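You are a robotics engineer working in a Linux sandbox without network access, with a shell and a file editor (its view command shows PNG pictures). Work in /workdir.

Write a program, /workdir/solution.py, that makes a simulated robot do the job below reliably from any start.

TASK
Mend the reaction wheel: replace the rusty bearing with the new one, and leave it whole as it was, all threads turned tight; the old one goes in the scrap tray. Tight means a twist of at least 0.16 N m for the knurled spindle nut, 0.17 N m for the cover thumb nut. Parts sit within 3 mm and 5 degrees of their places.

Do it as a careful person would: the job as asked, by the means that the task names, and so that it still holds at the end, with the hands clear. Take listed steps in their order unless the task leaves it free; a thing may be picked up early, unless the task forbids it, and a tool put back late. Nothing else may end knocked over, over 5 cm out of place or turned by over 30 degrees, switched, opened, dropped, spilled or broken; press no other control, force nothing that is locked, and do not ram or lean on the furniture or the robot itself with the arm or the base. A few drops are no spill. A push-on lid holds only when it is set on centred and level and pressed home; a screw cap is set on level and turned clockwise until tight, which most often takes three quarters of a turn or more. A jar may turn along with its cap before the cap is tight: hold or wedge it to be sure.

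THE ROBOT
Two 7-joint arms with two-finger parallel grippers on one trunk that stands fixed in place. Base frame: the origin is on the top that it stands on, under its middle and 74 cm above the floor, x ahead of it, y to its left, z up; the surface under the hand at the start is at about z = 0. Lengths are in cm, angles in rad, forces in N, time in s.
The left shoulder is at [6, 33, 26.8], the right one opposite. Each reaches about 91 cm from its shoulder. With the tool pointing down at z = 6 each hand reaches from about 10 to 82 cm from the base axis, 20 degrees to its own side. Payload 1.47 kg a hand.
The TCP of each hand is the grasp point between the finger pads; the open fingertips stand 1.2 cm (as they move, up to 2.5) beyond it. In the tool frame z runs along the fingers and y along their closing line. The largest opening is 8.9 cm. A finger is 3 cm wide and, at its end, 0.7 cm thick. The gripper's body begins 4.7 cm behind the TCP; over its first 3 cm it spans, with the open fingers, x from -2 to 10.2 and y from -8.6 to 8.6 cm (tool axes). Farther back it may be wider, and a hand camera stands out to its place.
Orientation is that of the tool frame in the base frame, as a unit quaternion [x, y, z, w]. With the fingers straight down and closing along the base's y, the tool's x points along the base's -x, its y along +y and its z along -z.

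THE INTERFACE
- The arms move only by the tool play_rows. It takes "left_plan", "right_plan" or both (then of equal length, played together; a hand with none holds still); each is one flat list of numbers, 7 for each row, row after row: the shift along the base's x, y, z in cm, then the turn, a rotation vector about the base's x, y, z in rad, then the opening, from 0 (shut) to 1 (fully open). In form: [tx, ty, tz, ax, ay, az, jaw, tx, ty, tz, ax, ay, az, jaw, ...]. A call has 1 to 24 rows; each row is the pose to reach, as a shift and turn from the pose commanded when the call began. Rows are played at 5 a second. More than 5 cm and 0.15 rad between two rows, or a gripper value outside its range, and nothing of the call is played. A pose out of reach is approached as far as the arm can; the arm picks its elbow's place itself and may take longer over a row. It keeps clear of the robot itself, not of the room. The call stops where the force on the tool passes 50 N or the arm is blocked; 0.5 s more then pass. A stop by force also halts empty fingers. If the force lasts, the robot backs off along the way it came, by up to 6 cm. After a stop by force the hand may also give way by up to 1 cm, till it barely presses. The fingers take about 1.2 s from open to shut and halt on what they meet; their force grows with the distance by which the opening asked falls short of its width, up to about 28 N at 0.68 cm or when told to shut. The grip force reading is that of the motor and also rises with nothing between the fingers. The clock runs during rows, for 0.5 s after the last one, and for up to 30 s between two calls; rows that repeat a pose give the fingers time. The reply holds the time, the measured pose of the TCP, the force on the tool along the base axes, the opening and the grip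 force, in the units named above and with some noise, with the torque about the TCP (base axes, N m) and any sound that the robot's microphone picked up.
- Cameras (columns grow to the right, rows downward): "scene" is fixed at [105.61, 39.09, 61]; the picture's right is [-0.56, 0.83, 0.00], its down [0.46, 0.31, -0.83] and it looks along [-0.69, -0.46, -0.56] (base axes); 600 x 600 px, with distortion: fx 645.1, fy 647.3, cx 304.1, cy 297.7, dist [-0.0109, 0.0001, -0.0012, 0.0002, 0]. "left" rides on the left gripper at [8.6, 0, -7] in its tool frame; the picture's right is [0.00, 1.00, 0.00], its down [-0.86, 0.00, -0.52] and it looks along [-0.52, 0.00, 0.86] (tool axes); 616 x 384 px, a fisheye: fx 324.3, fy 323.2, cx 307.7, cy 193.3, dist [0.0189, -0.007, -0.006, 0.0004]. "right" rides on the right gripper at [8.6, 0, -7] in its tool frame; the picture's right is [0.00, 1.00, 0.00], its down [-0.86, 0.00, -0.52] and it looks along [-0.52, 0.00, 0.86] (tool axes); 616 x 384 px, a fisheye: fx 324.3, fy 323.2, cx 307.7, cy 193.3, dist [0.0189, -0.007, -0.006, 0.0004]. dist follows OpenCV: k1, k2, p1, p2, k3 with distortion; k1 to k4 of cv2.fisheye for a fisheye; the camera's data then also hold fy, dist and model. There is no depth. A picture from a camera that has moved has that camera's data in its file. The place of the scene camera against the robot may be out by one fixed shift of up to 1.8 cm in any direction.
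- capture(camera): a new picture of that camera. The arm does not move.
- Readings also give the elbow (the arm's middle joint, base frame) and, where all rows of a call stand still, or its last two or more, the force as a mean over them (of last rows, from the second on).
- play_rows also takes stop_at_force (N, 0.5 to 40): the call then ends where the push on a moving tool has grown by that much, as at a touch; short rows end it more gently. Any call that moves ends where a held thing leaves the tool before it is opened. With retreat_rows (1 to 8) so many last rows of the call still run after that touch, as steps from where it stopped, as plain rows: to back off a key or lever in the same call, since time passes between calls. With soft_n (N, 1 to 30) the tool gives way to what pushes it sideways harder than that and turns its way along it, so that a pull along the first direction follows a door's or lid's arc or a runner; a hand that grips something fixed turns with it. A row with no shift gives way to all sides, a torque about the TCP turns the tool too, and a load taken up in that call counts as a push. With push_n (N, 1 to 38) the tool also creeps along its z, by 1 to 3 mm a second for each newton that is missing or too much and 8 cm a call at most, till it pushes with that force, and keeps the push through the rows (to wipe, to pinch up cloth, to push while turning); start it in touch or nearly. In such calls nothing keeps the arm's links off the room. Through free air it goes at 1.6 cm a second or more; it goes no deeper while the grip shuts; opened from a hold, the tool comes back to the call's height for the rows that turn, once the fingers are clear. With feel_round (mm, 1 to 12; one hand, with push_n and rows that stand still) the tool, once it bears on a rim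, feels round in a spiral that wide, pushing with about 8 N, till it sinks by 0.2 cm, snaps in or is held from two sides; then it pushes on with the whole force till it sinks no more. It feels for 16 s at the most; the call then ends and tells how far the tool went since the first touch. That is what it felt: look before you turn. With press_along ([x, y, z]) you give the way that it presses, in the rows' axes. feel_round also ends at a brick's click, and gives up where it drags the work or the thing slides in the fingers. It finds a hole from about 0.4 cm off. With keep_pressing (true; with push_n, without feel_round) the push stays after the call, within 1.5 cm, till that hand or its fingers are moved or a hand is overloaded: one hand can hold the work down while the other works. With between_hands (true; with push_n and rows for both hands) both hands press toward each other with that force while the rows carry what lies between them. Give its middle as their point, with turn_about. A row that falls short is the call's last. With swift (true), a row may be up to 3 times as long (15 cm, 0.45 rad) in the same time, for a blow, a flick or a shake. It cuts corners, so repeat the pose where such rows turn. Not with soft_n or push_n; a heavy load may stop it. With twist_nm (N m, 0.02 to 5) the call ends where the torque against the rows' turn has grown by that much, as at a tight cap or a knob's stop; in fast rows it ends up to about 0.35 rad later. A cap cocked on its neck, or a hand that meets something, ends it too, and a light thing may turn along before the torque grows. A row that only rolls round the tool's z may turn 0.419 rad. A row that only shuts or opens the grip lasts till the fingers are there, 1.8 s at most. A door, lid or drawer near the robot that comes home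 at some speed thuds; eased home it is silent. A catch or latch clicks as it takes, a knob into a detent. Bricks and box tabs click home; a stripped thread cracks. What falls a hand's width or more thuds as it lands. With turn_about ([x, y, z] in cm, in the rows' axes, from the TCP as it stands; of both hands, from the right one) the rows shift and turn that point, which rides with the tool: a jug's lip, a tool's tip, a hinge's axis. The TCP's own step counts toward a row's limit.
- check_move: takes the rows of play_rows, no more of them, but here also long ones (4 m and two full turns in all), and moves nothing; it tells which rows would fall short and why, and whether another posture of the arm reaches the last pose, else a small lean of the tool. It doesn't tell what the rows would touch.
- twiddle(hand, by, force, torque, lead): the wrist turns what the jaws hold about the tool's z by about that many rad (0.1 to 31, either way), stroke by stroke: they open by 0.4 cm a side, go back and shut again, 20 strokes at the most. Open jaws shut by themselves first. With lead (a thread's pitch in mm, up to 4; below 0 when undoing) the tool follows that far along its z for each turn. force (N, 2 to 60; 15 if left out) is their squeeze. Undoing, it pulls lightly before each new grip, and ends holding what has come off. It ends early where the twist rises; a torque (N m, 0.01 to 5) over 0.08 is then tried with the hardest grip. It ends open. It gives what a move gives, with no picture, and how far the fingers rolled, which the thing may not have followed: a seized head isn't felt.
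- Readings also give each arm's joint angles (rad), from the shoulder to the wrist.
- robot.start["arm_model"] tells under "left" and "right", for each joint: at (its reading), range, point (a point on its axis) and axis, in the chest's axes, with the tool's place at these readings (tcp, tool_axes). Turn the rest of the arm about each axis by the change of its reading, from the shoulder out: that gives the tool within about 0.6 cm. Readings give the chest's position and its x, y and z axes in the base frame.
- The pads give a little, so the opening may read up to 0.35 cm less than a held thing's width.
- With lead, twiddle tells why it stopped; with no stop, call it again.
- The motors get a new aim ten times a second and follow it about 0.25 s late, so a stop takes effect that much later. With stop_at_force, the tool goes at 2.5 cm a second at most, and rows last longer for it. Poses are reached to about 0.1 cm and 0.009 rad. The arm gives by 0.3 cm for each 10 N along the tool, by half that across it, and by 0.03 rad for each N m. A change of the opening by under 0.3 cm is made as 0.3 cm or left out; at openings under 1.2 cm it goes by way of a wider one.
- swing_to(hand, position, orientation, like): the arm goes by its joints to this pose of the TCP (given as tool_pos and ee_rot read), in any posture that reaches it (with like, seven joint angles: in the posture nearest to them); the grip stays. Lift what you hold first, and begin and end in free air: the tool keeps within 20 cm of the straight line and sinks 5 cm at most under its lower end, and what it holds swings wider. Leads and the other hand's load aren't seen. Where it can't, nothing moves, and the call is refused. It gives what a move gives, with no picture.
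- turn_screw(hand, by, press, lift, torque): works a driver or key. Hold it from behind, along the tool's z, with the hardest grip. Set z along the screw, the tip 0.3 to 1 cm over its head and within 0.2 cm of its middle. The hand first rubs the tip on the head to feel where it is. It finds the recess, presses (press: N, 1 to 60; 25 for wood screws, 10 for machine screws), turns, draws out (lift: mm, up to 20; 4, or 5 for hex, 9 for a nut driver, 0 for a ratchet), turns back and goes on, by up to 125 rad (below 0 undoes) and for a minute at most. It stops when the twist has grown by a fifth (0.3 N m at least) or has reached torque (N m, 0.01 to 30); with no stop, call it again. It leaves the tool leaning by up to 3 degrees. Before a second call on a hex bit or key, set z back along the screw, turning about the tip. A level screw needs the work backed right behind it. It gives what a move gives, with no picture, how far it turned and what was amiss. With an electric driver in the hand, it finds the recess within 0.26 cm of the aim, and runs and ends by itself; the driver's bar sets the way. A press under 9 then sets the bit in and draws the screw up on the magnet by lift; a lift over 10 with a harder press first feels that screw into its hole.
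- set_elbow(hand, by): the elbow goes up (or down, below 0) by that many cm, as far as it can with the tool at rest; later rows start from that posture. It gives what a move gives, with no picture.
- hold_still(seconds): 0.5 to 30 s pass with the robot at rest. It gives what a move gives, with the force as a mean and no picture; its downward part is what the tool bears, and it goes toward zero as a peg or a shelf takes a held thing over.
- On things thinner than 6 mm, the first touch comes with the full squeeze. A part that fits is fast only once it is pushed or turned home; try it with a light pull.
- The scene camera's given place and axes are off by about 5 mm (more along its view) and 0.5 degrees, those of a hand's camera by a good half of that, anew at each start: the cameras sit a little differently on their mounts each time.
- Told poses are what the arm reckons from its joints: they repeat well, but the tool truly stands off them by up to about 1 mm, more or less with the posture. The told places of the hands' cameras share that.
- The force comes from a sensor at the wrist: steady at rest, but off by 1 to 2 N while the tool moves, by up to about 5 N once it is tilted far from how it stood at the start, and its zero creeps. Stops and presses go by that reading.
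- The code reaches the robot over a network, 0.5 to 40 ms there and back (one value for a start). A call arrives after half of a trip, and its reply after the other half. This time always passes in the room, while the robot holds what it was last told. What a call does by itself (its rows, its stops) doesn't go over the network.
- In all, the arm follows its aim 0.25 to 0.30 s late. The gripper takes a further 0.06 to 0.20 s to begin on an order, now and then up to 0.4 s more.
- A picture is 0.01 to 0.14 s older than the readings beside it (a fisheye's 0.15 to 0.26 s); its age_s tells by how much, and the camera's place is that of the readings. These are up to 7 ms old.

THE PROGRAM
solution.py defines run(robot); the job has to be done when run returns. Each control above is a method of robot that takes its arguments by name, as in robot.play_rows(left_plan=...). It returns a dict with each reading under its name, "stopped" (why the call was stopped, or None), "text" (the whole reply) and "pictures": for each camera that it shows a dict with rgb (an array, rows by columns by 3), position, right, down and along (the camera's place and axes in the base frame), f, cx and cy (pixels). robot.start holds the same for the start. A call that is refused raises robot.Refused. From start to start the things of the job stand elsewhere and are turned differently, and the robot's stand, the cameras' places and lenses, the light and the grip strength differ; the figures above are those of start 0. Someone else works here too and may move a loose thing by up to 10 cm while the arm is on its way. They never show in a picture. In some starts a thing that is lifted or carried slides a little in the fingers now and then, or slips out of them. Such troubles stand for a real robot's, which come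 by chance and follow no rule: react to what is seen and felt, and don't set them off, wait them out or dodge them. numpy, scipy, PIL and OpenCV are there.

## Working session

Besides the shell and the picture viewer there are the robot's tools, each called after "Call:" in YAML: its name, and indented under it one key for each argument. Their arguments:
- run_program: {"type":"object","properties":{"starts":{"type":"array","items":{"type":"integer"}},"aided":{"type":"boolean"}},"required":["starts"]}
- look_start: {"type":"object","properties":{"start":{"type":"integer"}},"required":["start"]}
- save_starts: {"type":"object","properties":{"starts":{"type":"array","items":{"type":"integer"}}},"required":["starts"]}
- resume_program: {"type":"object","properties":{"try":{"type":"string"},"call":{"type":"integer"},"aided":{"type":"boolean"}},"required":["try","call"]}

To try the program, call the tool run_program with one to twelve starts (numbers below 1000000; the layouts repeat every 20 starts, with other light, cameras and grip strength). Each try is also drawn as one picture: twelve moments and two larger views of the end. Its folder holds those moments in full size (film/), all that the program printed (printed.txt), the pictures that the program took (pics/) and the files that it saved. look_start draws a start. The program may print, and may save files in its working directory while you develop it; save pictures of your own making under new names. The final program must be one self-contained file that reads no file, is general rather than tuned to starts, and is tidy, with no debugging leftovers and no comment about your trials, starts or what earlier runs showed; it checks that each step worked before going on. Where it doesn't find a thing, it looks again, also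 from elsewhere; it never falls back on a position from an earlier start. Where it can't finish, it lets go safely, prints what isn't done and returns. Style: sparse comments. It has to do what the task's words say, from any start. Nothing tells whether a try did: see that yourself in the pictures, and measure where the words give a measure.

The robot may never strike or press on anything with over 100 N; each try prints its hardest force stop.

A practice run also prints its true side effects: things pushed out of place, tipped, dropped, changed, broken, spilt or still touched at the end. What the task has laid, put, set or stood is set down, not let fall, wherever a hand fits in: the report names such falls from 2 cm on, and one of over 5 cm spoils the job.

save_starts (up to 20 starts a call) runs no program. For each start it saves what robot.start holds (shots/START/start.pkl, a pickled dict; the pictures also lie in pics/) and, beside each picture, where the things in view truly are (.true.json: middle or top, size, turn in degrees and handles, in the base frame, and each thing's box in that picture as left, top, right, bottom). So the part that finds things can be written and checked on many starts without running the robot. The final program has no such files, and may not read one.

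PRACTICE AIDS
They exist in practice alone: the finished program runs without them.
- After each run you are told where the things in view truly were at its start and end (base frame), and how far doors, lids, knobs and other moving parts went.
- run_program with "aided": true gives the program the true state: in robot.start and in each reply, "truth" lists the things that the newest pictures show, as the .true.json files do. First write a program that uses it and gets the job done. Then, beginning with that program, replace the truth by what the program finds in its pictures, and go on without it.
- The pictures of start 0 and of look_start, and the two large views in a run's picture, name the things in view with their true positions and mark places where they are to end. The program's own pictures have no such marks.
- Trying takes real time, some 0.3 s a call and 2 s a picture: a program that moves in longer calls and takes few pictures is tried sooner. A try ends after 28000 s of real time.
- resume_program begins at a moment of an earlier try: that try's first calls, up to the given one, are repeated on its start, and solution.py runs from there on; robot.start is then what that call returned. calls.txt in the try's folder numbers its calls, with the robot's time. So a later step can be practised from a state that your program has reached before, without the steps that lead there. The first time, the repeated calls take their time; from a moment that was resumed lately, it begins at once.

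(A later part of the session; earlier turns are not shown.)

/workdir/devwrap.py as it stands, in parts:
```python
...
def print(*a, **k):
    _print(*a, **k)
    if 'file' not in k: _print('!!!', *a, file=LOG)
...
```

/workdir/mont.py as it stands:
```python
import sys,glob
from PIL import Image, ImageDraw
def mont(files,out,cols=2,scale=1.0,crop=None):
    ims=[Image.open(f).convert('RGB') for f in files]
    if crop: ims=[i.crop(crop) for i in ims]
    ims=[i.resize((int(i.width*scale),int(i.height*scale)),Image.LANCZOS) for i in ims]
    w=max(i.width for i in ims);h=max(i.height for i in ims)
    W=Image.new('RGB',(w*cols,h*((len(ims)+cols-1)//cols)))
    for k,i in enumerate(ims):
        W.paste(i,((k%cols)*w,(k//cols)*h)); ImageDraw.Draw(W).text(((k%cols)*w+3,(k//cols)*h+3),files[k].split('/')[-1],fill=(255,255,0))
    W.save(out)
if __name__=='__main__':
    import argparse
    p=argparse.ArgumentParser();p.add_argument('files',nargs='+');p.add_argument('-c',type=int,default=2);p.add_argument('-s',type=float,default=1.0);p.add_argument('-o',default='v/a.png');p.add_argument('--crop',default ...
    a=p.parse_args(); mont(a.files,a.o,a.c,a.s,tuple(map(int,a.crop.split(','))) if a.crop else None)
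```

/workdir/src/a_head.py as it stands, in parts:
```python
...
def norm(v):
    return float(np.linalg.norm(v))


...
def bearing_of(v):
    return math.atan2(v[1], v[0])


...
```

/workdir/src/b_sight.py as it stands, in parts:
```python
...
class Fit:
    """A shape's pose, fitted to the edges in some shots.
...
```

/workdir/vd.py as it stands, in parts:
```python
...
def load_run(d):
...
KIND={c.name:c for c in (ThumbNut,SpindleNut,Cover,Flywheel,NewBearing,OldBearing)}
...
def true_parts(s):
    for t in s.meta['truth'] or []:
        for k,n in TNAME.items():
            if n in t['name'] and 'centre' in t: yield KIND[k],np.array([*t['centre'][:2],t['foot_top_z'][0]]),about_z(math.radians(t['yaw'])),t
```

Call:
run_program:
  starts: [7]
  aided: true

```text
start 7: the program ran to its end; ended at 56 s after 240 calls; force stops 0; side effects: none; picture: runs/021_start7/film.png
truly, at the start (base frame, cm): new bearing middle [20.0, -13.2, 0.7], turned -2.0 degrees; domed wheel cover middle [8.7, -10.5, 6.9], turned 90.0 degrees; cover thumb nut middle [8.7, -17.3, 6.6], turned 90.0 degrees; cover thumb nut middle [8.7, -3.7, 6.6], turned 90.0 degrees; scrap top [11.4, 12.7, 0.4], turned -145.0 degrees
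truly, at the end (base frame, cm): new bearing middle [20.0, -13.2, 0.7], turned -2.0 degrees; domed wheel cover middle [8.7, -10.5, 6.9], turned 90.0 degrees; cover thumb nut middle [8.7, -17.3, 6.6], turned 90.0 degrees; cover thumb nut middle [8.7, -3.7, 6.6], turned 90.0 degrees; scrap top [11.4, 12.7, 0.4], turned -145.0 degrees; scrap tray middle [11.4, 12.7, 1.3], turned -145.0 degrees; leaflet middle [-19.1, -4.0, 13.3], turned 83.0 degrees
park 30 -0.7 [ -4.   -27.01  54.21]
    (8.7, -17.3, 8.5) AAAAAAA    (8.7, -17.3, 12) AAAAAAA    (8.7, -10.5, 15) .......    (19, -22.5, 3) ..B.AA.    (9.7, -17.4, 3) AAAAAAA
park 42 -0.5 [  5.79 -32.99  56.58]
    (8.7, -17.3, 8.5) AAAAAAA    (8.7, -17.3, 12) AAAAAAA    (8.7, -10.5, 15) ...A...    (19, -22.5, 3) ..B....    (9.7, -17.4, 3) AAAAAAA
park 30 -1.3 [ -3.59 -24.29  53.6 ]
    (8.7, -17.3, 8.5) AAAAAAA    (8.7, -17.3, 12) AAAAAAA    (8.7, -10.5, 15) .......    (19, -22.5, 3) AAAAAAA    (9.7, -17.4, 3) AAAAAAA
park 32 -2.0 [ -2.2  -21.1   52.79]
    (8.7, -17.3, 8.5) AAAAAAA    (8.7, -17.3, 12) AAAAAAA    (8.7, -10.5, 15) .......    (19, -22.5, 3) AAAAAAA    (9.7, -17.4, 3) AAAAAAA
right (8.7, -17.3, 8.5) x............
right (8.7, -10.5, 6) .............
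right (8.7, -3.7, 8.5) .........BB..
right (19, -22.5, 3) xxxxxxxxxxxxx
right (9.7, -17.4, 3) xxxxxxxxxxxxx
(12, -10.5, 15) [-18.81 -39.59  41.79] -0.321 [0.414, -1.155, 0.845, 2.861, 0.777, 1.354, 0.321]
  up [-18.5 -40.   42.2] -0.335
(8.7, -10.5, 15) [-18.01 -43.69  40.81] -0.312 [0.567, -1.196, 0.834, 2.878, 0.778, 1.377, 0.311]
  up [  3.81 -51.3   50.2 ] -0.995
(8.7, -17.3, 15) [  1.39 -59.51  39.58] -0.997 [1.4, -1.293, 0.003, 3.091, 0.002, 1.342, 0.997]
  up [  1.4  -59.41  39.88] -0.997
(8.7, -17.3, 12) [ 10.98 -59.89  38.59] -1.288 [1.684, -1.33, -0.375, 3.163, -0.38, 1.309, 1.29]
  up [ 11.   -59.89  38.59] -1.29
(8.7, -10.5, 12) [ 13.   -50.11  50.11] -1.306 [1.834, -0.831, -0.445, 2.985, -0.396, 0.976, 1.309]
  up [ 11.21 -50.21  50.49] -1.251
(8.7, -3.7, 15) [ 10.78 -42.99  54.39] -1.197 [1.847, -0.546, -0.37, 2.749, -0.241, 0.922, 1.197]
  up [  6.81 -42.89  54.9 ] -1.063
```

```bash
cd /workdir; cat runs/021_start7/printed.txt | cut -c1-220; python3 mont.py runs/021_start7/pics/*scene.png -c 4 -s 0.55
```

```text
park 30 -0.7 [ -4.   -27.01  54.21]
    (8.7, -17.3, 8.5) AAAAAAA    (8.7, -17.3, 12) AAAAAAA    (8.7, -10.5, 15) .......    (19, -22.5, 3) ..B.AA.    (9.7, -17.4, 3) AAAAAAA
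park 42 -0.5 [  5.79 -32.99  56.58]
    (8.7, -17.3, 8.5) AAAAAAA    (8.7, -17.3, 12) AAAAAAA    (8.7, -10.5, 15) ...A...    (19, -22.5, 3) ..B....    (9.7, -17.4, 3) AAAAAAA
park 30 -1.3 [ -3.59 -24.29  53.6 ]
    (8.7, -17.3, 8.5) AAAAAAA    (8.7, -17.3, 12) AAAAAAA    (8.7, -10.5, 15) .......    (19, -22.5, 3) AAAAAAA    (9.7, -17.4, 3) AAAAAAA
park 32 -2.0 [ -2.2  -21.1   52.79]
    (8.7, -17.3, 8.5) AAAAAAA    (8.7, -17.3, 12) AAAAAAA    (8.7, -10.5, 15) .......    (19, -22.5, 3) AAAAAAA    (9.7, -17.4, 3) AAAAAAA
right (8.7, -17.3, 8.5) x............
right (8.7, -10.5, 6) .............
right (8.7, -3.7, 8.5) .........BB..
right (19, -22.5, 3) xxxxxxxxxxxxx
right (9.7, -17.4, 3) xxxxxxxxxxxxx
(12, -10.5, 15) [-18.81 -39.59  41.79] -0.321 [0.414, -1.155, 0.845, 2.861, 0.777, 1.354, 0.321]
  up [-18.5 -40.   42.2] -0.335
(8.7, -10.5, 15) [-18.01 -43.69  40.81] -0.312 [0.567, -1.196, 0.834, 2.878, 0.778, 1.377, 0.311]
  up [  3.81 -51.3   50.2 ] -0.995
(8.7, -17.3, 15) [  1.39 -59.51  39.58] -0.997 [1.4, -1.293, 0.003, 3.091, 0.002, 1.342, 0.997]
  up [  1.4  -59.41  39.88] -0.997
(8.7, -17.3, 12) [ 10.98 -59.89  38.59] -1.288 [1.684, -1.33, -0.375, 3.163, -0.38, 1.309, 1.29]
  up [ 11.   -59.89  38.59] -1.29
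(8.7, -10.5, 12) [ 13.   -50.11  50.11] -1.306 [1.834, -0.831, -0.445, 2.985, -0.396, 0.976, 1.309]
  up [ 11.21 -50.21  50.49] -1.251
(8.7, -3.7, 15) [ 10.78 -42.99  54.39] -1.197 [1.847, -0.546, -0.37, 2.749, -0.241, 0.922, 1.197]
  up [  6.81 -42.89  54.9 ] -1.063
```

```bash
cd /workdir; cat > t9.py <<'EOF'
from vd import *
for run in sorted(glob.glob('runs/01[89]_start*')):
    S=load_run(run[5:]); out=[]
    for s in S:
        if s is None or not s.meta['load'] or s.meta['hand']!=S[10].meta['hand']: continue
        n,off,ax=s.meta['load']; c=KIND[n]
        if c.radius>5: continue
        place=s.tool_place+s.tool_axes@off; axes=s.tool_axes@ax
        f=Fit([s],c.shape,place,axes,[0.12,0.12,0.1,0,0,0],(5,4,3,2,1.5))
        o=(f.place-s.tool_place)@s.tool_axes
        T=[(p,t) for k,p,a,t in true_parts(s) if k is c and norm(p-place)<1]
        ty=((T[0][0]-s.tool_place)@s.tool_axes) if T else [9,9]
        out.append('%s h%.1f y%.2f/%.2f x%.2f/%.2f'%(n[:2],bearing_of(s.tool_axes[:,0]),o[1],ty[1],o[0],ty[0]))
    if run[-2:] in ('t2','12','t4','t6','11'): print(run[9:],' | '.join(out[:11]))
    else: print(run[9:],' '.join(o.split()[2] for o in out[:11]))
EOF
python3 t9.py
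```

```text
start0 y-0.01/0.12 y-0.01/0.06 y-0.03/0.07 y-0.09/-0.03 y-0.04/0.13 y-0.08/0.09 y-0.04/0.09 y0.04/-0.08 y0.05/-0.04 y0.01/-0.08
start1 y-0.02/0.05 y-0.03/-0.01 y-0.07/0.03 y-0.03/0.02 y0.01/0.05 y-0.04/0.00 y-0.02/0.06 y-0.01/-0.05 y-0.00/-0.01 y0.03/0.00
start12 th h-0.3 y0.01/0.04 x-0.01/-0.09 | th h-0.4 y0.02/-0.03 x-0.03/-0.12 | sp h-0.9 y0.04/-0.01 x-0.08/-0.16 | fl h-0.1 y0.06/0.05 x-0.02/-0.07 | ru h-1.3 y0.03/0.04 x0.02/-0.09 | ne h-0.6 y0.09/0.00 x-0.04/-0.00 | ne h-1.3 y0.04/-0.02 x0.03/-0.00 | ne h-0.6 y0.10/0.01 x-0.10/-0.17 | ne h-1.3 y0.03/-0.04 x-0.05/-0.10 | ne h-0.6 y0.04/-0.00 x-0.08/-0.11 | fl h-0.6 y0.07/-0.01 x0.05/0.01
start0 y-0.03/0.15 y-0.01/0.05 y-0.04/0.10 y-0.03/0.08 y-0.05/0.09 y-0.07/0.11 y-0.05/0.11 y0.03/-0.12 y0.08/-0.07 y0.04/-0.04
start10 y0.01/-0.03 y-0.02/-0.02 y-0.02/0.01 y0.04/-0.02 y-0.05/-0.02
start11 th h0.2 y0.05/-0.01 x-0.08/0.01 | th h0.1 y0.04/0.02 x-0.08/0.03 | sp h0.3 y0.05/0.01 x-0.05/-0.06 | fl h-0.0 y0.04/-0.01 x0.01/0.02 | ru h0.0 y0.09/0.01 x0.01/-0.01 | ne h-0.5 y0.10/-0.03 x0.04/0.10 | fl h-0.5 y0.05/-0.03 x0.05/0.05 | sp h2.0 y-0.04/0.03 x-0.07/-0.03 | th h2.1 y-0.04/0.03 x-0.05/0.05 | th h1.8 y-0.04/0.03 x-0.08/0.01
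start13 y-0.04/-0.01 y-0.05/-0.02 y-0.04/0.04 y-0.05/-0.01 y-0.10/-0.06
start14 y-0.04/-0.07 y-0.05/-0.03 y-0.04/0.01 y-0.02/0.06 y-0.06/0.05 y-0.04/-0.00 y-0.07/-0.06 y-0.05/-0.04 y0.06/-0.01
start2 th h0.3 y-0.04/0.03 x0.13/0.12 | th h0.9 y0.03/0.03 x0.06/-0.01 | sp h0.4 y-0.03/0.01 x0.15/0.24 | fl h1.3 y0.03/0.03 x-0.02/-0.12 | ru h0.9 y0.04/-0.02 x-0.00/-0.35 | ne h0.7 y-0.01/0.05 x-0.05/-0.12 | fl h0.6 y0.00/0.04 x-0.01/-0.13 | sp h2.6 y0.14/0.03 x-0.07/-0.19 | sp h0.4 y-0.02/0.06 x0.02/-0.13 | sp h2.8 y0.02/0.00 x-0.07/-0.18 | sp h0.4 y-0.02/0.00 x-0.01/-0.14
start3 y0.01/-0.00 y0.04/-0.07 y0.03/0.00 y0.01/-0.03 y0.05/-0.02 y0.00/0.04 y-0.01/0.03 y-0.03/0.02 y-0.07/0.03 y-0.09/-0.03 y0.03/-0.00
start4 th h-0.2 y-0.03/0.04 x0.03/0.05 | th h0.1 y0.02/0.02 x0.05/0.04 | sp h0.5 y0.02/0.04 x0.08/0.08 | fl h0.5 y0.02/-0.03 x0.05/-0.01 | ru h-1.3 y-0.01/0.03 x-0.02/-0.02 | ne h-0.7 y-0.03/0.01 x-0.11/-0.13 | fl h-0.7 y-0.04/0.01 x0.02/-0.03 | sp h1.7 y0.06/-0.03 x-0.02/0.00 | th h1.8 y0.04/-0.07 x-0.10/-0.15 | th h1.5 y0.04/-0.03 x-0.05/-0.07
start5 y-0.00/0.04 y0.04/0.01 y0.02/0.09 y0.04/0.07 y-0.03/0.08 y0.01/0.02 y0.07/0.06 y-0.08/-0.01
start6 th h-0.2 y0.02/-0.03 x-0.09/-0.03 | th h0.1 y-0.01/0.00 x-0.14/-0.21 | sp h-0.2 y0.04/0.01 x-0.11/-0.12 | fl h0.6 y0.02/0.05 x0.04/0.05 | ru h0.3 y-0.01/-0.04 x-0.07/-0.01 | ne h-0.5 y0.11/0.03 x-0.04/0.07 | fl h-0.5 y0.03/-0.05 x0.02/0.04 | sp h1.3 y-0.07/-0.03 x-0.01/0.03 | sp h-0.2 y0.02/0.03 x-0.04/-0.00 | sp h1.5 y-0.08/-0.03 x0.02/0.07 | th h1.0 y-0.07/-0.04 x-0.06/0.03
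start7 
start9 y-0.02/-0.08 y-0.04/-0.05 y-0.03/-0.06 y-0.05/-0.04 y-0.05/-0.04 y-0.04/-0.03 y-0.07/-0.07 y-0.04/-0.09 y0.05/-0.04 y0.04/0.01 y0.05/-0.07
```

```bash
cd /workdir && ls && wc -l src/* && cat src/a_head.py src/b_sight.py
```

```text
__pycache__
build.py
dev.py
devwrap.py
geo.py
lg.sh
mont.py
pics
probe.py
runs
shots
solution.py
src
start0
survey2.py
survey_test.py
t1.py
t2.py
t3.py
t4.py
t5.py
t6.py
t7.py
t8.py
t9.py
tab.py
v
vd.py
x_reach.py
   60 src/a_head.py
  167 src/b_sight.py
  202 src/c_survey.py
  160 src/d_parts.py
  207 src/e_arm.py
  130 src/f_room.py
  718 src/g_job.py
 1644 total
"""Replaces the bearing of the reaction wheel. Lengths in cm, angles in rad, forces in N."""
import itertools
import math

import cv2
import numpy as np
from scipy import ndimage
from scipy.spatial.transform import Rotation

PI = math.pi
UP = np.array([0.0, 0.0, 1.0])
STUD_SPAN = 6.8
TRAY = (12.0, 9.0, 2.5)
TRAY_FLOOR = 0.4


class Trouble(Exception):
    """A step did not work."""


class Slipped(Trouble):
    """The held part left the fingers."""


def wrap(angle, period=2 * PI):
    return (angle + period / 2) % period - period / 2


def norm(v):
    return float(np.linalg.norm(v))


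def turn(vector):
    return Rotation.from_rotvec(vector).as_matrix()


def about_z(angle):
    return turn([0.0, 0.0, angle])


def rotvec(matrix):
    return Rotation.from_matrix(matrix).as_rotvec()


def ray(angle):
    return np.array([math.cos(angle), math.sin(angle), 0.0])


def bearing_of(v):
    return math.atan2(v[1], v[0])


def at(point, z):
    return np.array([point[0], point[1], z], float)


def gap(a, b):
    return math.hypot(a[0] - b[0], a[1] - b[1])


def finger_reach(width):
    """How far the fingertips stand beyond the TCP at this opening."""
    return 2.5 - 0.0165 * width ** 2


def sample(image, uv):
    """Bilinear look-up of an image at an array of pixel positions."""
    flat = uv.reshape(-1, 2).astype(np.float32)
    grid = np.resize(flat, (len(flat) // 1024 + 1, 1024, 2))
    out = cv2.remap(image, grid, None, cv2.INTER_LINEAR, borderMode=cv2.BORDER_REPLICATE)
    return out.reshape((-1,) + image.shape[2:])[:len(flat)].reshape(uv.shape[:-1] + image.shape[2:])


class Shot:
    """A hand camera picture. `mount` is that camera's shared pose correction (shift, turn)."""

    def __init__(self, picture, tool_place, tool_axes, width, mount):
        self.rgb = np.asarray(picture["rgb"])
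        self.told_eye = np.array(picture["position"], float)
        self.axes = np.array([picture["right"], picture["down"], picture["along"]], float)
        self.focus = np.array([picture["f"], picture["fy"]])
        self.middle = np.array([picture["cx"], picture["cy"]])
        self.dist = np.array(picture["dist"], float)
        self.tool_place, self.tool_axes, self.width, self.mount = tool_place, tool_axes, width, mount
        self.screen = None
        self.tone = cv2.GaussianBlur(np.log(self.rgb.astype(np.float32) + 15), (0, 0), 0.8)

    @property
    def eye(self):
        return self.told_eye + self.mount[:3] @ self.axes

    def project(self, points, mount=None):
        mount = self.mount if mount is None else mount
        q = ((points - self.told_eye) @ self.axes.T - mount[:3]) @ turn(mount[3:])
        off_axis = np.hypot(q[..., 0], q[..., 1]) + 1e-9
        angle = np.minimum(np.arctan2(off_axis, q[..., 2]), 1.4)
        bent = angle * np.polyval([*self.dist[::-1], 1.0], angle * angle)
        return self.middle + self.focus * q[..., :2] * (bent / off_axis)[..., None]

    def shows(self, points, uv):
        """Which points are inside the picture and not behind the fingers or the leaflet."""
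        rows, cols = self.rgb.shape[:2]
        seen = (uv[..., 0] > 3) & (uv[..., 0] < cols - 4) & (uv[..., 1] > 3) & (uv[..., 1] < rows - 4)
        low = seen & (uv[..., 1] > 0.5 * rows)
        eye = (self.eye - self.tool_place) @ self.tool_axes
        way = (points[low] - self.eye) @ self.tool_axes
        mirror = np.where(way[:, 1:2] < 0, [1, -1, 1], [1, 1, 1])
        eye, way = eye * mirror, way * mirror
        way[np.abs(way) < 1e-9] = 1e-9
        half, tip = self.width / 2, finger_reach(self.width)
        hidden = np.zeros(len(way), bool)
        for box in (((-1.6, half - 0.12, tip - 5.0), (1.6, half + 0.9, tip + 0.2)),
                    ((-1.7, half + 0.3, tip - 6.0), (1.7, half + 1.5, tip - 1.0)),
                    ((-2.0, half + 0.3, -8.0), (2.0, half + 2.2, tip - 4.0)),
                    ((-2.0, 1.2, -8.0), (2.0, 6.6, tip - 5.6))):
            ends = (np.array(box)[:, None] - eye) / way
            hidden |= ends.min(0).max(1) < np.minimum(ends.max(0).min(1), 1.0)
        seen[low] = ~hidden
        return seen & ~self.screen.hides(self.eye, points) if self.screen else seen

    def nearest_edges(self, uv, normals, reach):
        """Offset along each normal to the likeliest edge, and how clear that edge is (0 to 1)."""
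        steps = np.arange(-reach - 1.5, reach + 1.6, 0.5)
        line = uv[:, None] + normals[:, None] * steps[:, None]
        side = normals[:, None, ::-1] * [1, -1]
        left, mid, right = (sample(self.tone, line + side * k) for k in (-1.2, 0, 1.2))
        profile = (left + mid + right) / 3
        across = np.linalg.norm(profile[:, 4:] - profile[:, :-4], axis=2) / 2
        along = np.linalg.norm(left - right, axis=2)[:, 2:-2] / 2.4
        steps = steps[3:-3]
        before, here, after = across[:, :-2], across[:, 1:-1], across[:, 2:]
        clear = here ** 2 / (here ** 2 + 4 * along[:, 1:-1] ** 2 + 0.025 ** 2)
        merit = clear * here ** 0.4 * np.exp(-0.7 * (steps / reach) ** 2)
        merit[(here < before) | (here < after)] = 0
        pick = np.arange(len(uv)), merit.argmax(1)
        bend = np.minimum(before[pick] - 2 * here[pick] + after[pick], -1e-6)
        offset = steps[pick[1]] + np.clip(0.25 * (before[pick] - after[pick]) / bend, -0.25, 0.25)
        return offset, np.where(merit[pick] > 0, clear[pick], 0.0)


class Shape:
    """The edges of a thing in its own frame.

    solids: upright cylinders (x, y, radius, bottom, top); circles: (x, y, radius, z); lines: end pairs.
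    """

    def __init__(self, solids=(), circles=(), lines=(), spacing=0.3):
        self.solids, self.circles, self.lines, self.spacing = list(solids), list(circles), list(lines), spacing

    def line(self, a, b):
        a, b = np.array(a, float), np.array(b, float)
        count = max(2, round(norm(b - a) / self.spacing))
        share = (np.arange(count)[:, None] + 0.5) / count
        return a + (b - a) * share, np.tile((b - a) / norm(b - a), (count, 1))

    def circle(self, x, y, radius, z):
        angle = np.linspace(0, 2 * PI, int(np.clip(2 * PI * radius / self.spacing, 20, 72)), endpoint=False)
        cos, sin, nil = np.cos(angle), np.sin(angle), np.zeros_like(angle)
        return np.c_[x + radius * cos, y + radius * sin, nil + z], np.c_[-sin, cos, nil]

    def edges(self, eye):
        """Edge points and their directions, as far as the thing itself does not hide them."""
        pieces = [self.circle(*c) for c in self.circles] + [self.line(*ends) for ends in self.lines]
        points, ways = (np.concatenate(column) for column in zip(*pieces))
        sight = eye - points
        sight[np.abs(sight) < 1e-9] = 1e-9
        free = np.ones(len(points), bool)
        for x, y, radius, bottom, top in self.solids:
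            span = np.sort((np.array([bottom + 0.04, top - 0.04]) - points[:, 2:]) / sight[:, 2:], axis=1)
            start, end = np.maximum(span[:, 0], 0), span[:, 1]
            off, flat = points[:, :2] - (x, y), sight[:, :2]
            closest = np.clip(-(off * flat).sum(1) / (flat * flat).sum(1), start, end)
            free &= (end <= start) | (np.linalg.norm(off + flat * closest[:, None], axis=1) > radius - 0.02)
        return points[free], ways[free]


class Fit:
    """A shape's pose, fitted to the edges in some shots.

    leeway: how far the shift (3) and the turn (3) may stray from the guess; with 12 values the
    camera mount is fitted as well. `support` is the share of the visible edges that were found.
    """

    def __init__(self, shots, shape, place, axes, leeway, reaches=(5, 3, 2, 1.5)):
        self.guess = np.array(place, float), np.array(axes, float), shots[0].mount.copy()
        weight = 1 / np.maximum(leeway, 1e-4) ** 2
        state = np.zeros(len(weight))
        self.support, self.count = 0.0, 0
        for reach in reaches:
            pieces = [self.measure(shot, shape, state, reach) for shot in shots]
            slope, offset, clear = (np.concatenate(column) for column in zip(*pieces))
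            if len(offset) < 12:
                break
            step = np.zeros_like(state)
            for scale in np.maximum(np.array([0.6, 0.4, 0.25, 0.2, 0.2]) * reach, 0.45):
                trust = clear / (1 + ((offset - slope @ step) / scale) ** 2) ** 2 * 0.5
                step = np.linalg.solve(slope.T @ (slope * trust[:, None]) + np.diag(weight),
                                       slope.T @ (trust * offset) - weight * state)
            state += step
            self.support = float(np.mean(clear * (np.abs(offset - slope @ step) < 0.9)))
            self.count = len(offset)
        self.place, self.axes, self.mount = self.pose(state)
        self.yaw = bearing_of(self.axes[:, 0])
        self.tilt = math.acos(np.clip(self.axes[2, 2], -1, 1))

    def pose(self, state):
        place, axes, mount = self.guess
        return place + state[:3], turn(state[3:6]) @ axes, mount + state[6:] if len(state) > 6 else None

    def measure(self, shot, shape, state, reach):
        place, axes, mount = self.pose(state)
        local, ways = shape.edges((shot.eye - place) @ axes)
        points = place + local @ axes.T
        uv = shot.project(points, mount)
        seen = shot.shows(points, uv)
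        local, ways, points, uv = local[seen], ways[seen], points[seen], uv[seen]
        if not len(uv):
            return np.zeros((0, len(state))), np.zeros(0), np.zeros(0)
        normals = (shot.project(points + 0.01 * ways @ axes.T, mount) - uv)[:, ::-1] * [1, -1]
        normals /= np.linalg.norm(normals, axis=1, keepdims=True) + 1e-12
        slope = []
        for nudge in np.eye(len(state)) * 1e-4:
            place, axes, mount = self.pose(state + nudge)
            slope.append(((shot.project(place + local @ axes.T, mount) - uv) * normals).sum(1) / 1e-4)
        return (np.array(slope).T, *shot.nearest_edges(uv, normals, reach))
```

```bash
cd /workdir && cat src/c_survey.py src/d_parts.py
```

```text
def redness(tone):
    return np.clip((tone[..., 0] - tone[..., 1:].max(-1) - 0.35) / 0.35, 0, 1)


def blueness(tone):
    return np.clip((tone[..., 2] - tone[..., 0] - 0.15) / 0.35, 0, 1)


def yellowness(tone):
    return np.clip((tone[..., :2].min(-1) - tone[..., 2] - 0.5) / 0.35, 0, 1)


def paleness(tone):
    return np.clip((tone.min(-1) - 4.2) / 0.4, 0, 1) * np.clip((0.5 - np.ptp(tone, axis=-1)) / 0.2, 0, 1)


def tones(shot, points):
    uv = shot.project(points)
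    return sample(shot.tone, uv), shot.shows(points, uv)


class Patch:
    """A square grid of level points, for looking at shots from straight above."""

    def __init__(self, centre, half, step):
        line = np.arange(-half, half + step / 2, step)
        self.xy = np.stack(np.meshgrid(centre[0] + line, centre[1] + line), -1)
        self.step = step

    def points(self, z):
        return np.dstack([self.xy, np.full(self.xy.shape[:2], z)])

    def away(self, point):
        return np.linalg.norm(self.xy - np.asarray(point)[:2], axis=-1)

    def stencil(self, radius):
        line = np.arange(-round(radius / self.step), round(radius / self.step) + 1) * self.step
        return np.meshgrid(line, line)

    def mean(self, image, stencil):
        stencil = stencil.astype(np.float32)
        return cv2.filter2D(image.astype(np.float32), -1, stencil / stencil.sum(), borderType=cv2.BORDER_CONSTANT)

    def ring_mean(self, image, inner, outer):
        radius = np.hypot(*self.stencil(outer))
        return self.mean(image, (radius >= inner) & (radius <= outer))

    def agreed(self, shots, z, colour):
        """A colour's score at each point, averaged over the shots that show the point."""
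        views = [tones(shot, self.points(z)) for shot in shots]
        return sum(colour(tone) * seen for tone, seen in views) / (sum(seen * 1.0 for _, seen in views) + 0.3)

    def peaks(self, score, apart, count, least):
        score, found = score.copy(), []
        while len(found) < count and score.max() > least:
            spot = np.unravel_index(score.argmax(), score.shape)
            found.append((self.xy[spot], float(score[spot])))
            score[self.away(self.xy[spot]) < apart] = least
        return found


def spot_wheel(shots):
    """Rough centre and stud direction of the closed wheel: two red nuts, white cover, blue plate."""
    patch = Patch((25, 0), 70, 0.5)
    red = patch.peaks(patch.ring_mean(patch.agreed(shots, 7.0, redness), 0, 1.1), 3, 25, 0.08)
    plate = np.array([(x, y, 1.0) for x in (-7.8, -6.5, 6.5, 7.8) for y in (-5.6, -4.4, 4.4, 5.6)])
    lid = np.array([at(4 * ray(a), 5.6) for a in np.arange(12) * PI / 6])
    nuts = np.array([at(s * STUD_SPAN * ray(0) + 0.7 * ray(a), 7.2) for s in (1, -1) for a in range(6)])
    best, best_score = None, 0.2
    for (a, _), (b, _) in itertools.combinations(red, 2):
        if abs(gap(a, b) - 2 * STUD_SPAN) > 1.6:
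            continue
        centre, yaw = at((a + b) / 2, 0), bearing_of(a - b)
        scores = []
        for shot in shots:
            score = 1.0
            for points, colour in ((plate, blueness), (lid, paleness), (nuts, redness)):
                tone, seen = tones(shot, centre + points @ about_z(yaw).T)
                score *= np.mean(colour(tone) * seen)
            scores.append(score)
        score = np.mean(sorted(scores)[-2:]) ** 0.5
        if score > best_score:
            best, best_score = (centre, yaw), score
    return best


def spot_tray(shots, near, span):
    """Centre and long direction of the yellow tray, or None."""
    patch = Patch(near, span + 9, 0.4 if span > 20 else 0.25)
    yellow = patch.agreed(shots, TRAY[2] - 0.7, yellowness)
    x, y = patch.stencil(9.5)
    best, best_score = None, 0.35
    for yaw in np.arange(0, PI, PI / 36):
        out = np.maximum(np.abs(x * math.cos(yaw) + y * math.sin(yaw)) - TRAY[0] / 2,
                         np.abs(y * math.cos(yaw) - x * math.sin(yaw)) - TRAY[1] / 2)
        rim = np.minimum(patch.mean(yellow, out < 0), patch.mean(yellow, np.abs(out + 0.7) < 0.7))
        score = (rim - 0.6 * patch.mean(yellow, np.abs(out - 0.9) < 0.7)) * (patch.away(near) < span)
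        for place, value in patch.peaks(score, 1, 1, best_score):
            best, best_score = (at(place, 0), yaw), value
    return best


def spot_blue_rings(shots, near, span):
    """Places on the table that look like the new bearing's blue seal, likeliest first."""
    patch = Patch(near, span, 0.3)
    total, views = 0.0, 0.5
    for shot in shots:
        tone, seen = tones(shot, patch.points(1.4))
        blue = blueness(tone)
        ring = patch.ring_mean(blue, 0.6, 1.35) - 1.5 * patch.ring_mean(blue, 2.0, 3.0)
        total = total + ndimage.maximum_filter(np.maximum(ring, 0) * seen, 3)
        views = views + seen
    return patch.peaks(ndimage.gaussian_filter(total / views, 1), 4, 4, 0.06)


class Leaflet:
    """The leaflet on its easel; `foot` is the middle of its front edge and `back` the way it leans."""

    WIDTH, DEPTH, HEIGHT, LEAN = 42.0, 19.6, 26.5, PI / 6
    # Darkness of the print along some lines, by their distance up the sheet; one digit per cm.
    PRINT = {23.5: "00235541000000111100000000000000000000000",
             21.0: "14788888753444655544202455541000014442000",
             18.5: "00012456302333333333333444444223322332333",
             16.0: "00000000002444434444200000000012223333222",
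             13.0: "24100011223510001267200000000011111111111",
             9.5: "00112221000032000000014432222116775446772",
             7.0: "01443334321132221232157887887426632222573",
             4.5: "12344444311234444441100011122126875456773",
             2.2: "11111111111111111111111111111111111111111"}

    def __init__(self, foot, back):
        self.foot, self.back = foot, back

    def distance(self, points):
        deep, side, z = np.moveaxis((points - self.foot) @ about_z(self.back), -1, 0)
        front = z * math.sin(self.LEAN) - deep * math.cos(self.LEAN)
        profile = np.maximum(np.maximum(front, z - self.HEIGHT), deep - self.DEPTH)
        beside = np.abs(side) - self.WIDTH / 2
        return np.hypot(np.maximum(profile, 0), np.maximum(beside, 0)) + np.minimum(np.maximum(profile, beside), 0)

    def hides(self, eye, points):
        """Which points are seen only through the sheet or lie on the easel's foot."""
        frame = about_z(self.back)
        eye, points = (eye - self.foot) @ frame, (points - self.foot) @ frame
        facing = np.array([-math.cos(self.LEAN), 0, math.sin(self.LEAN)])
        share = (eye @ facing) / ((eye - points) @ facing + 1e-9)
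        hit = eye + (points - eye) * share[..., None]
        through = (share > 0) & (share < 1) & (np.abs(hit[..., 1]) < self.WIDTH / 2) & (hit[..., 2] < self.HEIGHT)
        return through | ((np.abs(points[..., 1]) < self.WIDTH / 2) & (np.abs(points[..., 0] - self.DEPTH / 2) < self.DEPTH / 2))

    @classmethod
    def match(cls, shots, centre, back, depths, span):
        """Best likeness to the print, and its foot, among sheets that lean one way."""
        ink = -np.array([[float(c) for c in line] for line in cls.PRINT.values()], np.float32)
        across = np.arange(-span - 20, span + 21)
        depth, up, side = np.meshgrid(depths, list(cls.PRINT), across, indexing="ij")
        points = centre + np.stack([depth + up * math.sin(cls.LEAN), -side, up * math.cos(cls.LEAN)], -1) @ about_z(back).T
        facing = about_z(back) @ (-math.cos(cls.LEAN), 0, math.sin(cls.LEAN))
        shift = np.arange(len(across))[:, None] - np.arange(2 * span + 1)
        inside = ((shift >= 0) & (shift < ink.shape[1])) * np.ones((len(ink), 1, 1), np.float32)
        slid = (ink[:, np.clip(shift, 0, ink.shape[1] - 1)] * inside).reshape(-1, 2 * span + 1)
        inside = inside.reshape(slid.shape)
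        total, weight = 0.0, 0.6 * ink.size
        for shot in shots:
            tone, seen = tones(shot, points)
            sight = shot.eye - points
            seen = (seen & (sight @ facing > 0.25 * np.linalg.norm(sight, axis=-1))).reshape(len(depths), -1) * 1.0
            grey = tone.mean(-1).reshape(seen.shape) * seen
            count, greys, inks = seen @ inside + 1e-6, grey @ inside, seen @ slid
            spread = ((grey * grey) @ inside - greys ** 2 / count + 0.01 * count) * (seen @ slid ** 2 - inks ** 2 / count + count)
            total = total + (grey @ slid - greys * inks / count) / np.sqrt(spread) * count
            weight = weight + count
        score = total / weight
        i, j = np.unravel_index(score.argmax(), score.shape)
        return float(score[i, j]), centre + about_z(back) @ (depths[i], span - j, 0), back

    @classmethod
    def spot(cls, shots, centre, backs):
        _, foot, back = max((cls.match(shots, centre, b, np.arange(6, 33, 1.5), 22) for b in backs), key=lambda m: m[0])
        score, foot, back = max((cls.match(shots, foot, back + b, np.arange(-2, 2.1, 0.5), 3)
                                 for b in np.arange(-0.1, 0.11, 0.02)), key=lambda m: m[0])
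        return cls(foot, back) if score > 0.3 else None


def bare_table(shots, patch, centre):
    """Which points of the patch are plain table top, as told by their colour and lack of edges."""
    for_bare = against = 0
    for shot in shots:
        tone, seen = tones(shot, patch.points(0.0))
        tint = tone[..., ::2] - tone[..., 1:2]
        smooth = cv2.GaussianBlur(tone, (0, 0), 0.25 / patch.step)
        edge = np.hypot(*np.gradient(smooth, patch.step, axis=(0, 1))).max(-1)
        sure = seen & (np.abs(patch.away(centre) - 18) < 7) & (edge < 0.05)
        if sure.sum() * patch.step ** 2 < 100:
            continue
        seen &= patch.away(shot.eye) < 1.3 * shot.eye[2]
        plain = (np.linalg.norm(tint - np.median(tint[sure], axis=0), axis=-1) < 0.2) & (edge < 0.16)
        for_bare = for_bare + (seen & plain)
        against = against + (seen & ~plain)
    return np.broadcast_to(for_bare > 0.7 * against, patch.xy.shape[:2])


def outline(corners, z):
    return [((*a, z), (*b, z)) for a, b in zip(corners, corners[1:] + corners[:1])]


def round_shape(solids, circles):
    return Shape([(0, 0, *s) for s in solids], [(0, 0, *c) for c in circles], spacing=0.2)


EITHER = (1, -1)
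WHEEL = Shape(
    solids=[(0, 0, 5.38, 0, 5.55), (0, 0, 2.25, 5.5, 8.5)]
    + [(s * STUD_SPAN, 0, 1.15, 6.3, 7.55) for s in EITHER]
    + [(s * x, 0, 1.35, 0, 5.55) for s in EITHER for x in (5.8, 6.9)],
    circles=[(0, 0, 5.43, 5.55), (0, 0, 2.3, 8.55)]
    + [(s * STUD_SPAN, 0, r, 7.6) for s in EITHER for r in (1.16, 0.315)]
    + [(s * 8.21, t * 5.7, 0.21, 1.05) for s in EITHER for t in EITHER],
    lines=outline([(8.97, 6.52), (-8.97, 6.52), (-8.97, -6.52), (8.97, -6.52)], 0.97))


class Part:
    """A loose part. Heights count from its underside; `place` is the middle of that underside."""

    pitch = 0.0
    keyed = False

    def __init__(self):
        self.place, self.axes, self.seat = None, np.eye(3), None
        self.seated = False

    def face(self):
        """Points on top of the part that have its colour."""
        radius, z = self.colour_ring
        return np.array([at(radius * ray(a), z) for a in np.arange(16) * PI / 8])


class ThumbNut(Part):
    name, radius, height, width, grip = "thumb nut", 1.2, 2.0, 2.35, 2.95
    seat_z, entry_z, start_z, pitch = 5.6, 6.8, 6.2, 0.1
    shape = round_shape([(1.15, 0.7, 2.0)], [(1.16, 2.0), (0.315, 2.0)])
    colour_ring = (0.8, 2.0)

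    @staticmethod
    def colour(tone):
        return np.clip((tone[..., 0] - tone[..., 1:].max(-1) - 0.05) / 0.4, 0, 1) ** 0.5 * (
            tone[..., 1] - tone[..., 2] < 0.5 * (tone[..., 0] - tone[..., 1]))


class SpindleNut(Part):
    name, radius, height, width, grip = "spindle nut", 1.4, 1.5, 2.77, 2.65
    seat_z, entry_z, start_z, pitch = 6.25, 7.3, 7.15, 0.15
    shape = round_shape([(1.35, 0, 1.5)], [(1.36, 1.5), (0.52, 1.5)])
    colour_ring = (0.95, 1.5)

    @staticmethod
    def colour(tone):
        return np.clip((0.6 - np.ptp(tone, axis=-1)) / 0.2, 0, 1)


class Cover(Part):
    name, radius, height, width, grip = "cover", 7.9, 3.3, 4.95, 3.0
    seat_z, entry_z, keyed = 5.2, 6.8, True
    shape = Shape(
        solids=[(0, 0, 2.3, 0.4, 3.3)] + [(s * 5.6, 0, 1.0, 0, 0.45) for s in EITHER],
        circles=[(0, 0, 5.43, 0.35), (0, 0, 2.3, 3.35)] + [(s * STUD_SPAN, 0, 0.38, 0.38) for s in EITHER],
        lines=[line for s in EITHER for line in outline([(s * 5.5, 1), (s * 7.9, 1), (s * 7.9, -1), (s * 5.5, -1)], 0.35)[:3]],
        spacing=0.2)
    colour_ring = (4.0, 0.4)
    colour = staticmethod(paleness)


class Flywheel(Part):
    name, radius, height, width, grip = "flywheel", 4.5, 3.1, 3.59, 4.25
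    seat_z, entry_z = 3.15, 7.3
    shape = round_shape([(1.78, 1.6, 3.1)], [(4.48, 1.6), (1.78, 3.1), (0.55, 3.1)])
    colour_ring = (3.2, 1.6)

    @staticmethod
    def colour(tone):
        return np.clip((tone[..., 0] - tone[..., 2] - 0.3) / 0.4, 0, 1)


class Bearing(Part):
    radius, height, width, grip = 1.6, 1.4, 3.19, 2.6
    seat_z, entry_z = 3.0, 7.3
    shape = round_shape([(1.55, 0, 1.4)], [(1.58, 1.4), (1.35, 1.4), (0.82, 1.4), (0.55, 1.4)])
    colour_ring = (1.08, 1.4)


class NewBearing(Bearing):
    name = "new bearing"
    colour = staticmethod(blueness)


class OldBearing(Bearing):
    name = "rusty bearing"
    colour_ring = (1.5, 1.3)

    @staticmethod
    def colour(tone):
        return np.clip((tone[..., 0] - tone[..., 1]) / 0.15, 0, 1) * (1 - redness(tone) * 0.6)


def colour_share(shots, part, place, axes):
    views = [tones(shot, place + part.face() @ axes.T) for shot in shots]
    return sum((part.colour(tone) * seen).sum() for tone, seen in views) / (sum(seen.sum() for _, seen in views) + 1)


def ring_score(shot, part, patch, base):
    """How well the edges round each point of the patch match the part's circles."""
    circles = [(radius, z) for x, y, radius, z in part.shape.circles if x == y == 0]
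    total = 0.0
    for z in {z for _, z in circles}:
        tone, seen = tones(shot, patch.points(base + z))
        down, right = np.gradient(cv2.GaussianBlur(tone, (0, 0), 0.7), patch.step, axis=(0, 1))
        xx, yy, xy = (right * right).sum(-1), (down * down).sum(-1), (right * down).sum(-1)
        scale = seen / (xx + yy + 0.3)
        radii = [r for r, height in circles if height == z]
        x, y = patch.stencil(max(radii) + 2 * patch.step)
        far = np.hypot(x, y) + 1e-9
        rings = [np.maximum(1 - np.abs(far - r) / patch.step, 0) for r in radii]
        ring = sum(r / r.sum() for r in rings) / far ** 2
        for image, kernel in ((xx - yy, x * x - y * y), (2 * xy, 2 * x * y)):
            total = total + cv2.filter2D((image * scale).astype(np.float32), -1, (ring * kernel).astype(np.float32))
    return total / len(circles)


def best_turn(shots, part, place):
    """The direction of the cover's ears."""
    if not part.keyed:
        return np.eye(3)
    ear = np.array([(s * x, y, 0.4) for s in EITHER for x in (6.0, 6.5, 7.0, 7.5) for y in (-0.7, 0.7, -1.4, 1.4)])
    inside = np.abs(ear[:, 1]) < 1

    def contrast(yaw):
        total = 0.0
        for shot in shots:
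            tone, seen = (v.reshape((-1, 2, 2) + v.shape[1:]) for v in tones(shot, place + ear @ about_z(yaw).T))
            total += (np.clip(tone[:, 0, :, 2] - tone[:, 1, :, 2], -0.3, 0.3) * seen.all(1)).sum()
        return total

    return about_z(max(np.arange(0, PI, 0.025), key=contrast))


def find_part(shots, part, near, span, bases=(0.0,), allowed=None, tilt=0.0, lift=0.05):
    """The fit of a part standing at one of the given heights within `span` of a point, or None."""
    patch = Patch(near, span + part.radius, 0.1 if span < 9 and part.radius < 2 else 0.14)
    options = []
    for base in bases:
        score = sum(ring_score(shot, part, patch, base) for shot in shots) / len(shots)
        radius, z = part.colour_ring
        tint = patch.ring_mean(patch.agreed(shots, base + z, part.colour), radius - 0.15, radius + 0.15)
        score = score * np.minimum(tint / 0.5, 1) * (patch.away(near) <= span)
        options += [(value, at(xy, base)) for xy, value in patch.peaks(score, 1.0, 4, 0.08)]
    options = [place for _, place in sorted(options, key=lambda o: -o[0]) if allowed is None or allowed(place)]
    fits = [Fit(shots, part.shape, place, best_turn(shots, part, place), [0.3, 0.3, lift, tilt, tilt, 0.1 * part.keyed],
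                (4, 3, 2, 1.5) if part.radius > 2 else (2.5, 2, 1.5)) for place in options[:4]]
    fits = [f for f in fits if f.support > 0.4 and f.count > 25 and colour_share(shots, part, f.place, f.axes) > 0.35]
    return max(fits, key=lambda f: f.support, default=None)
```

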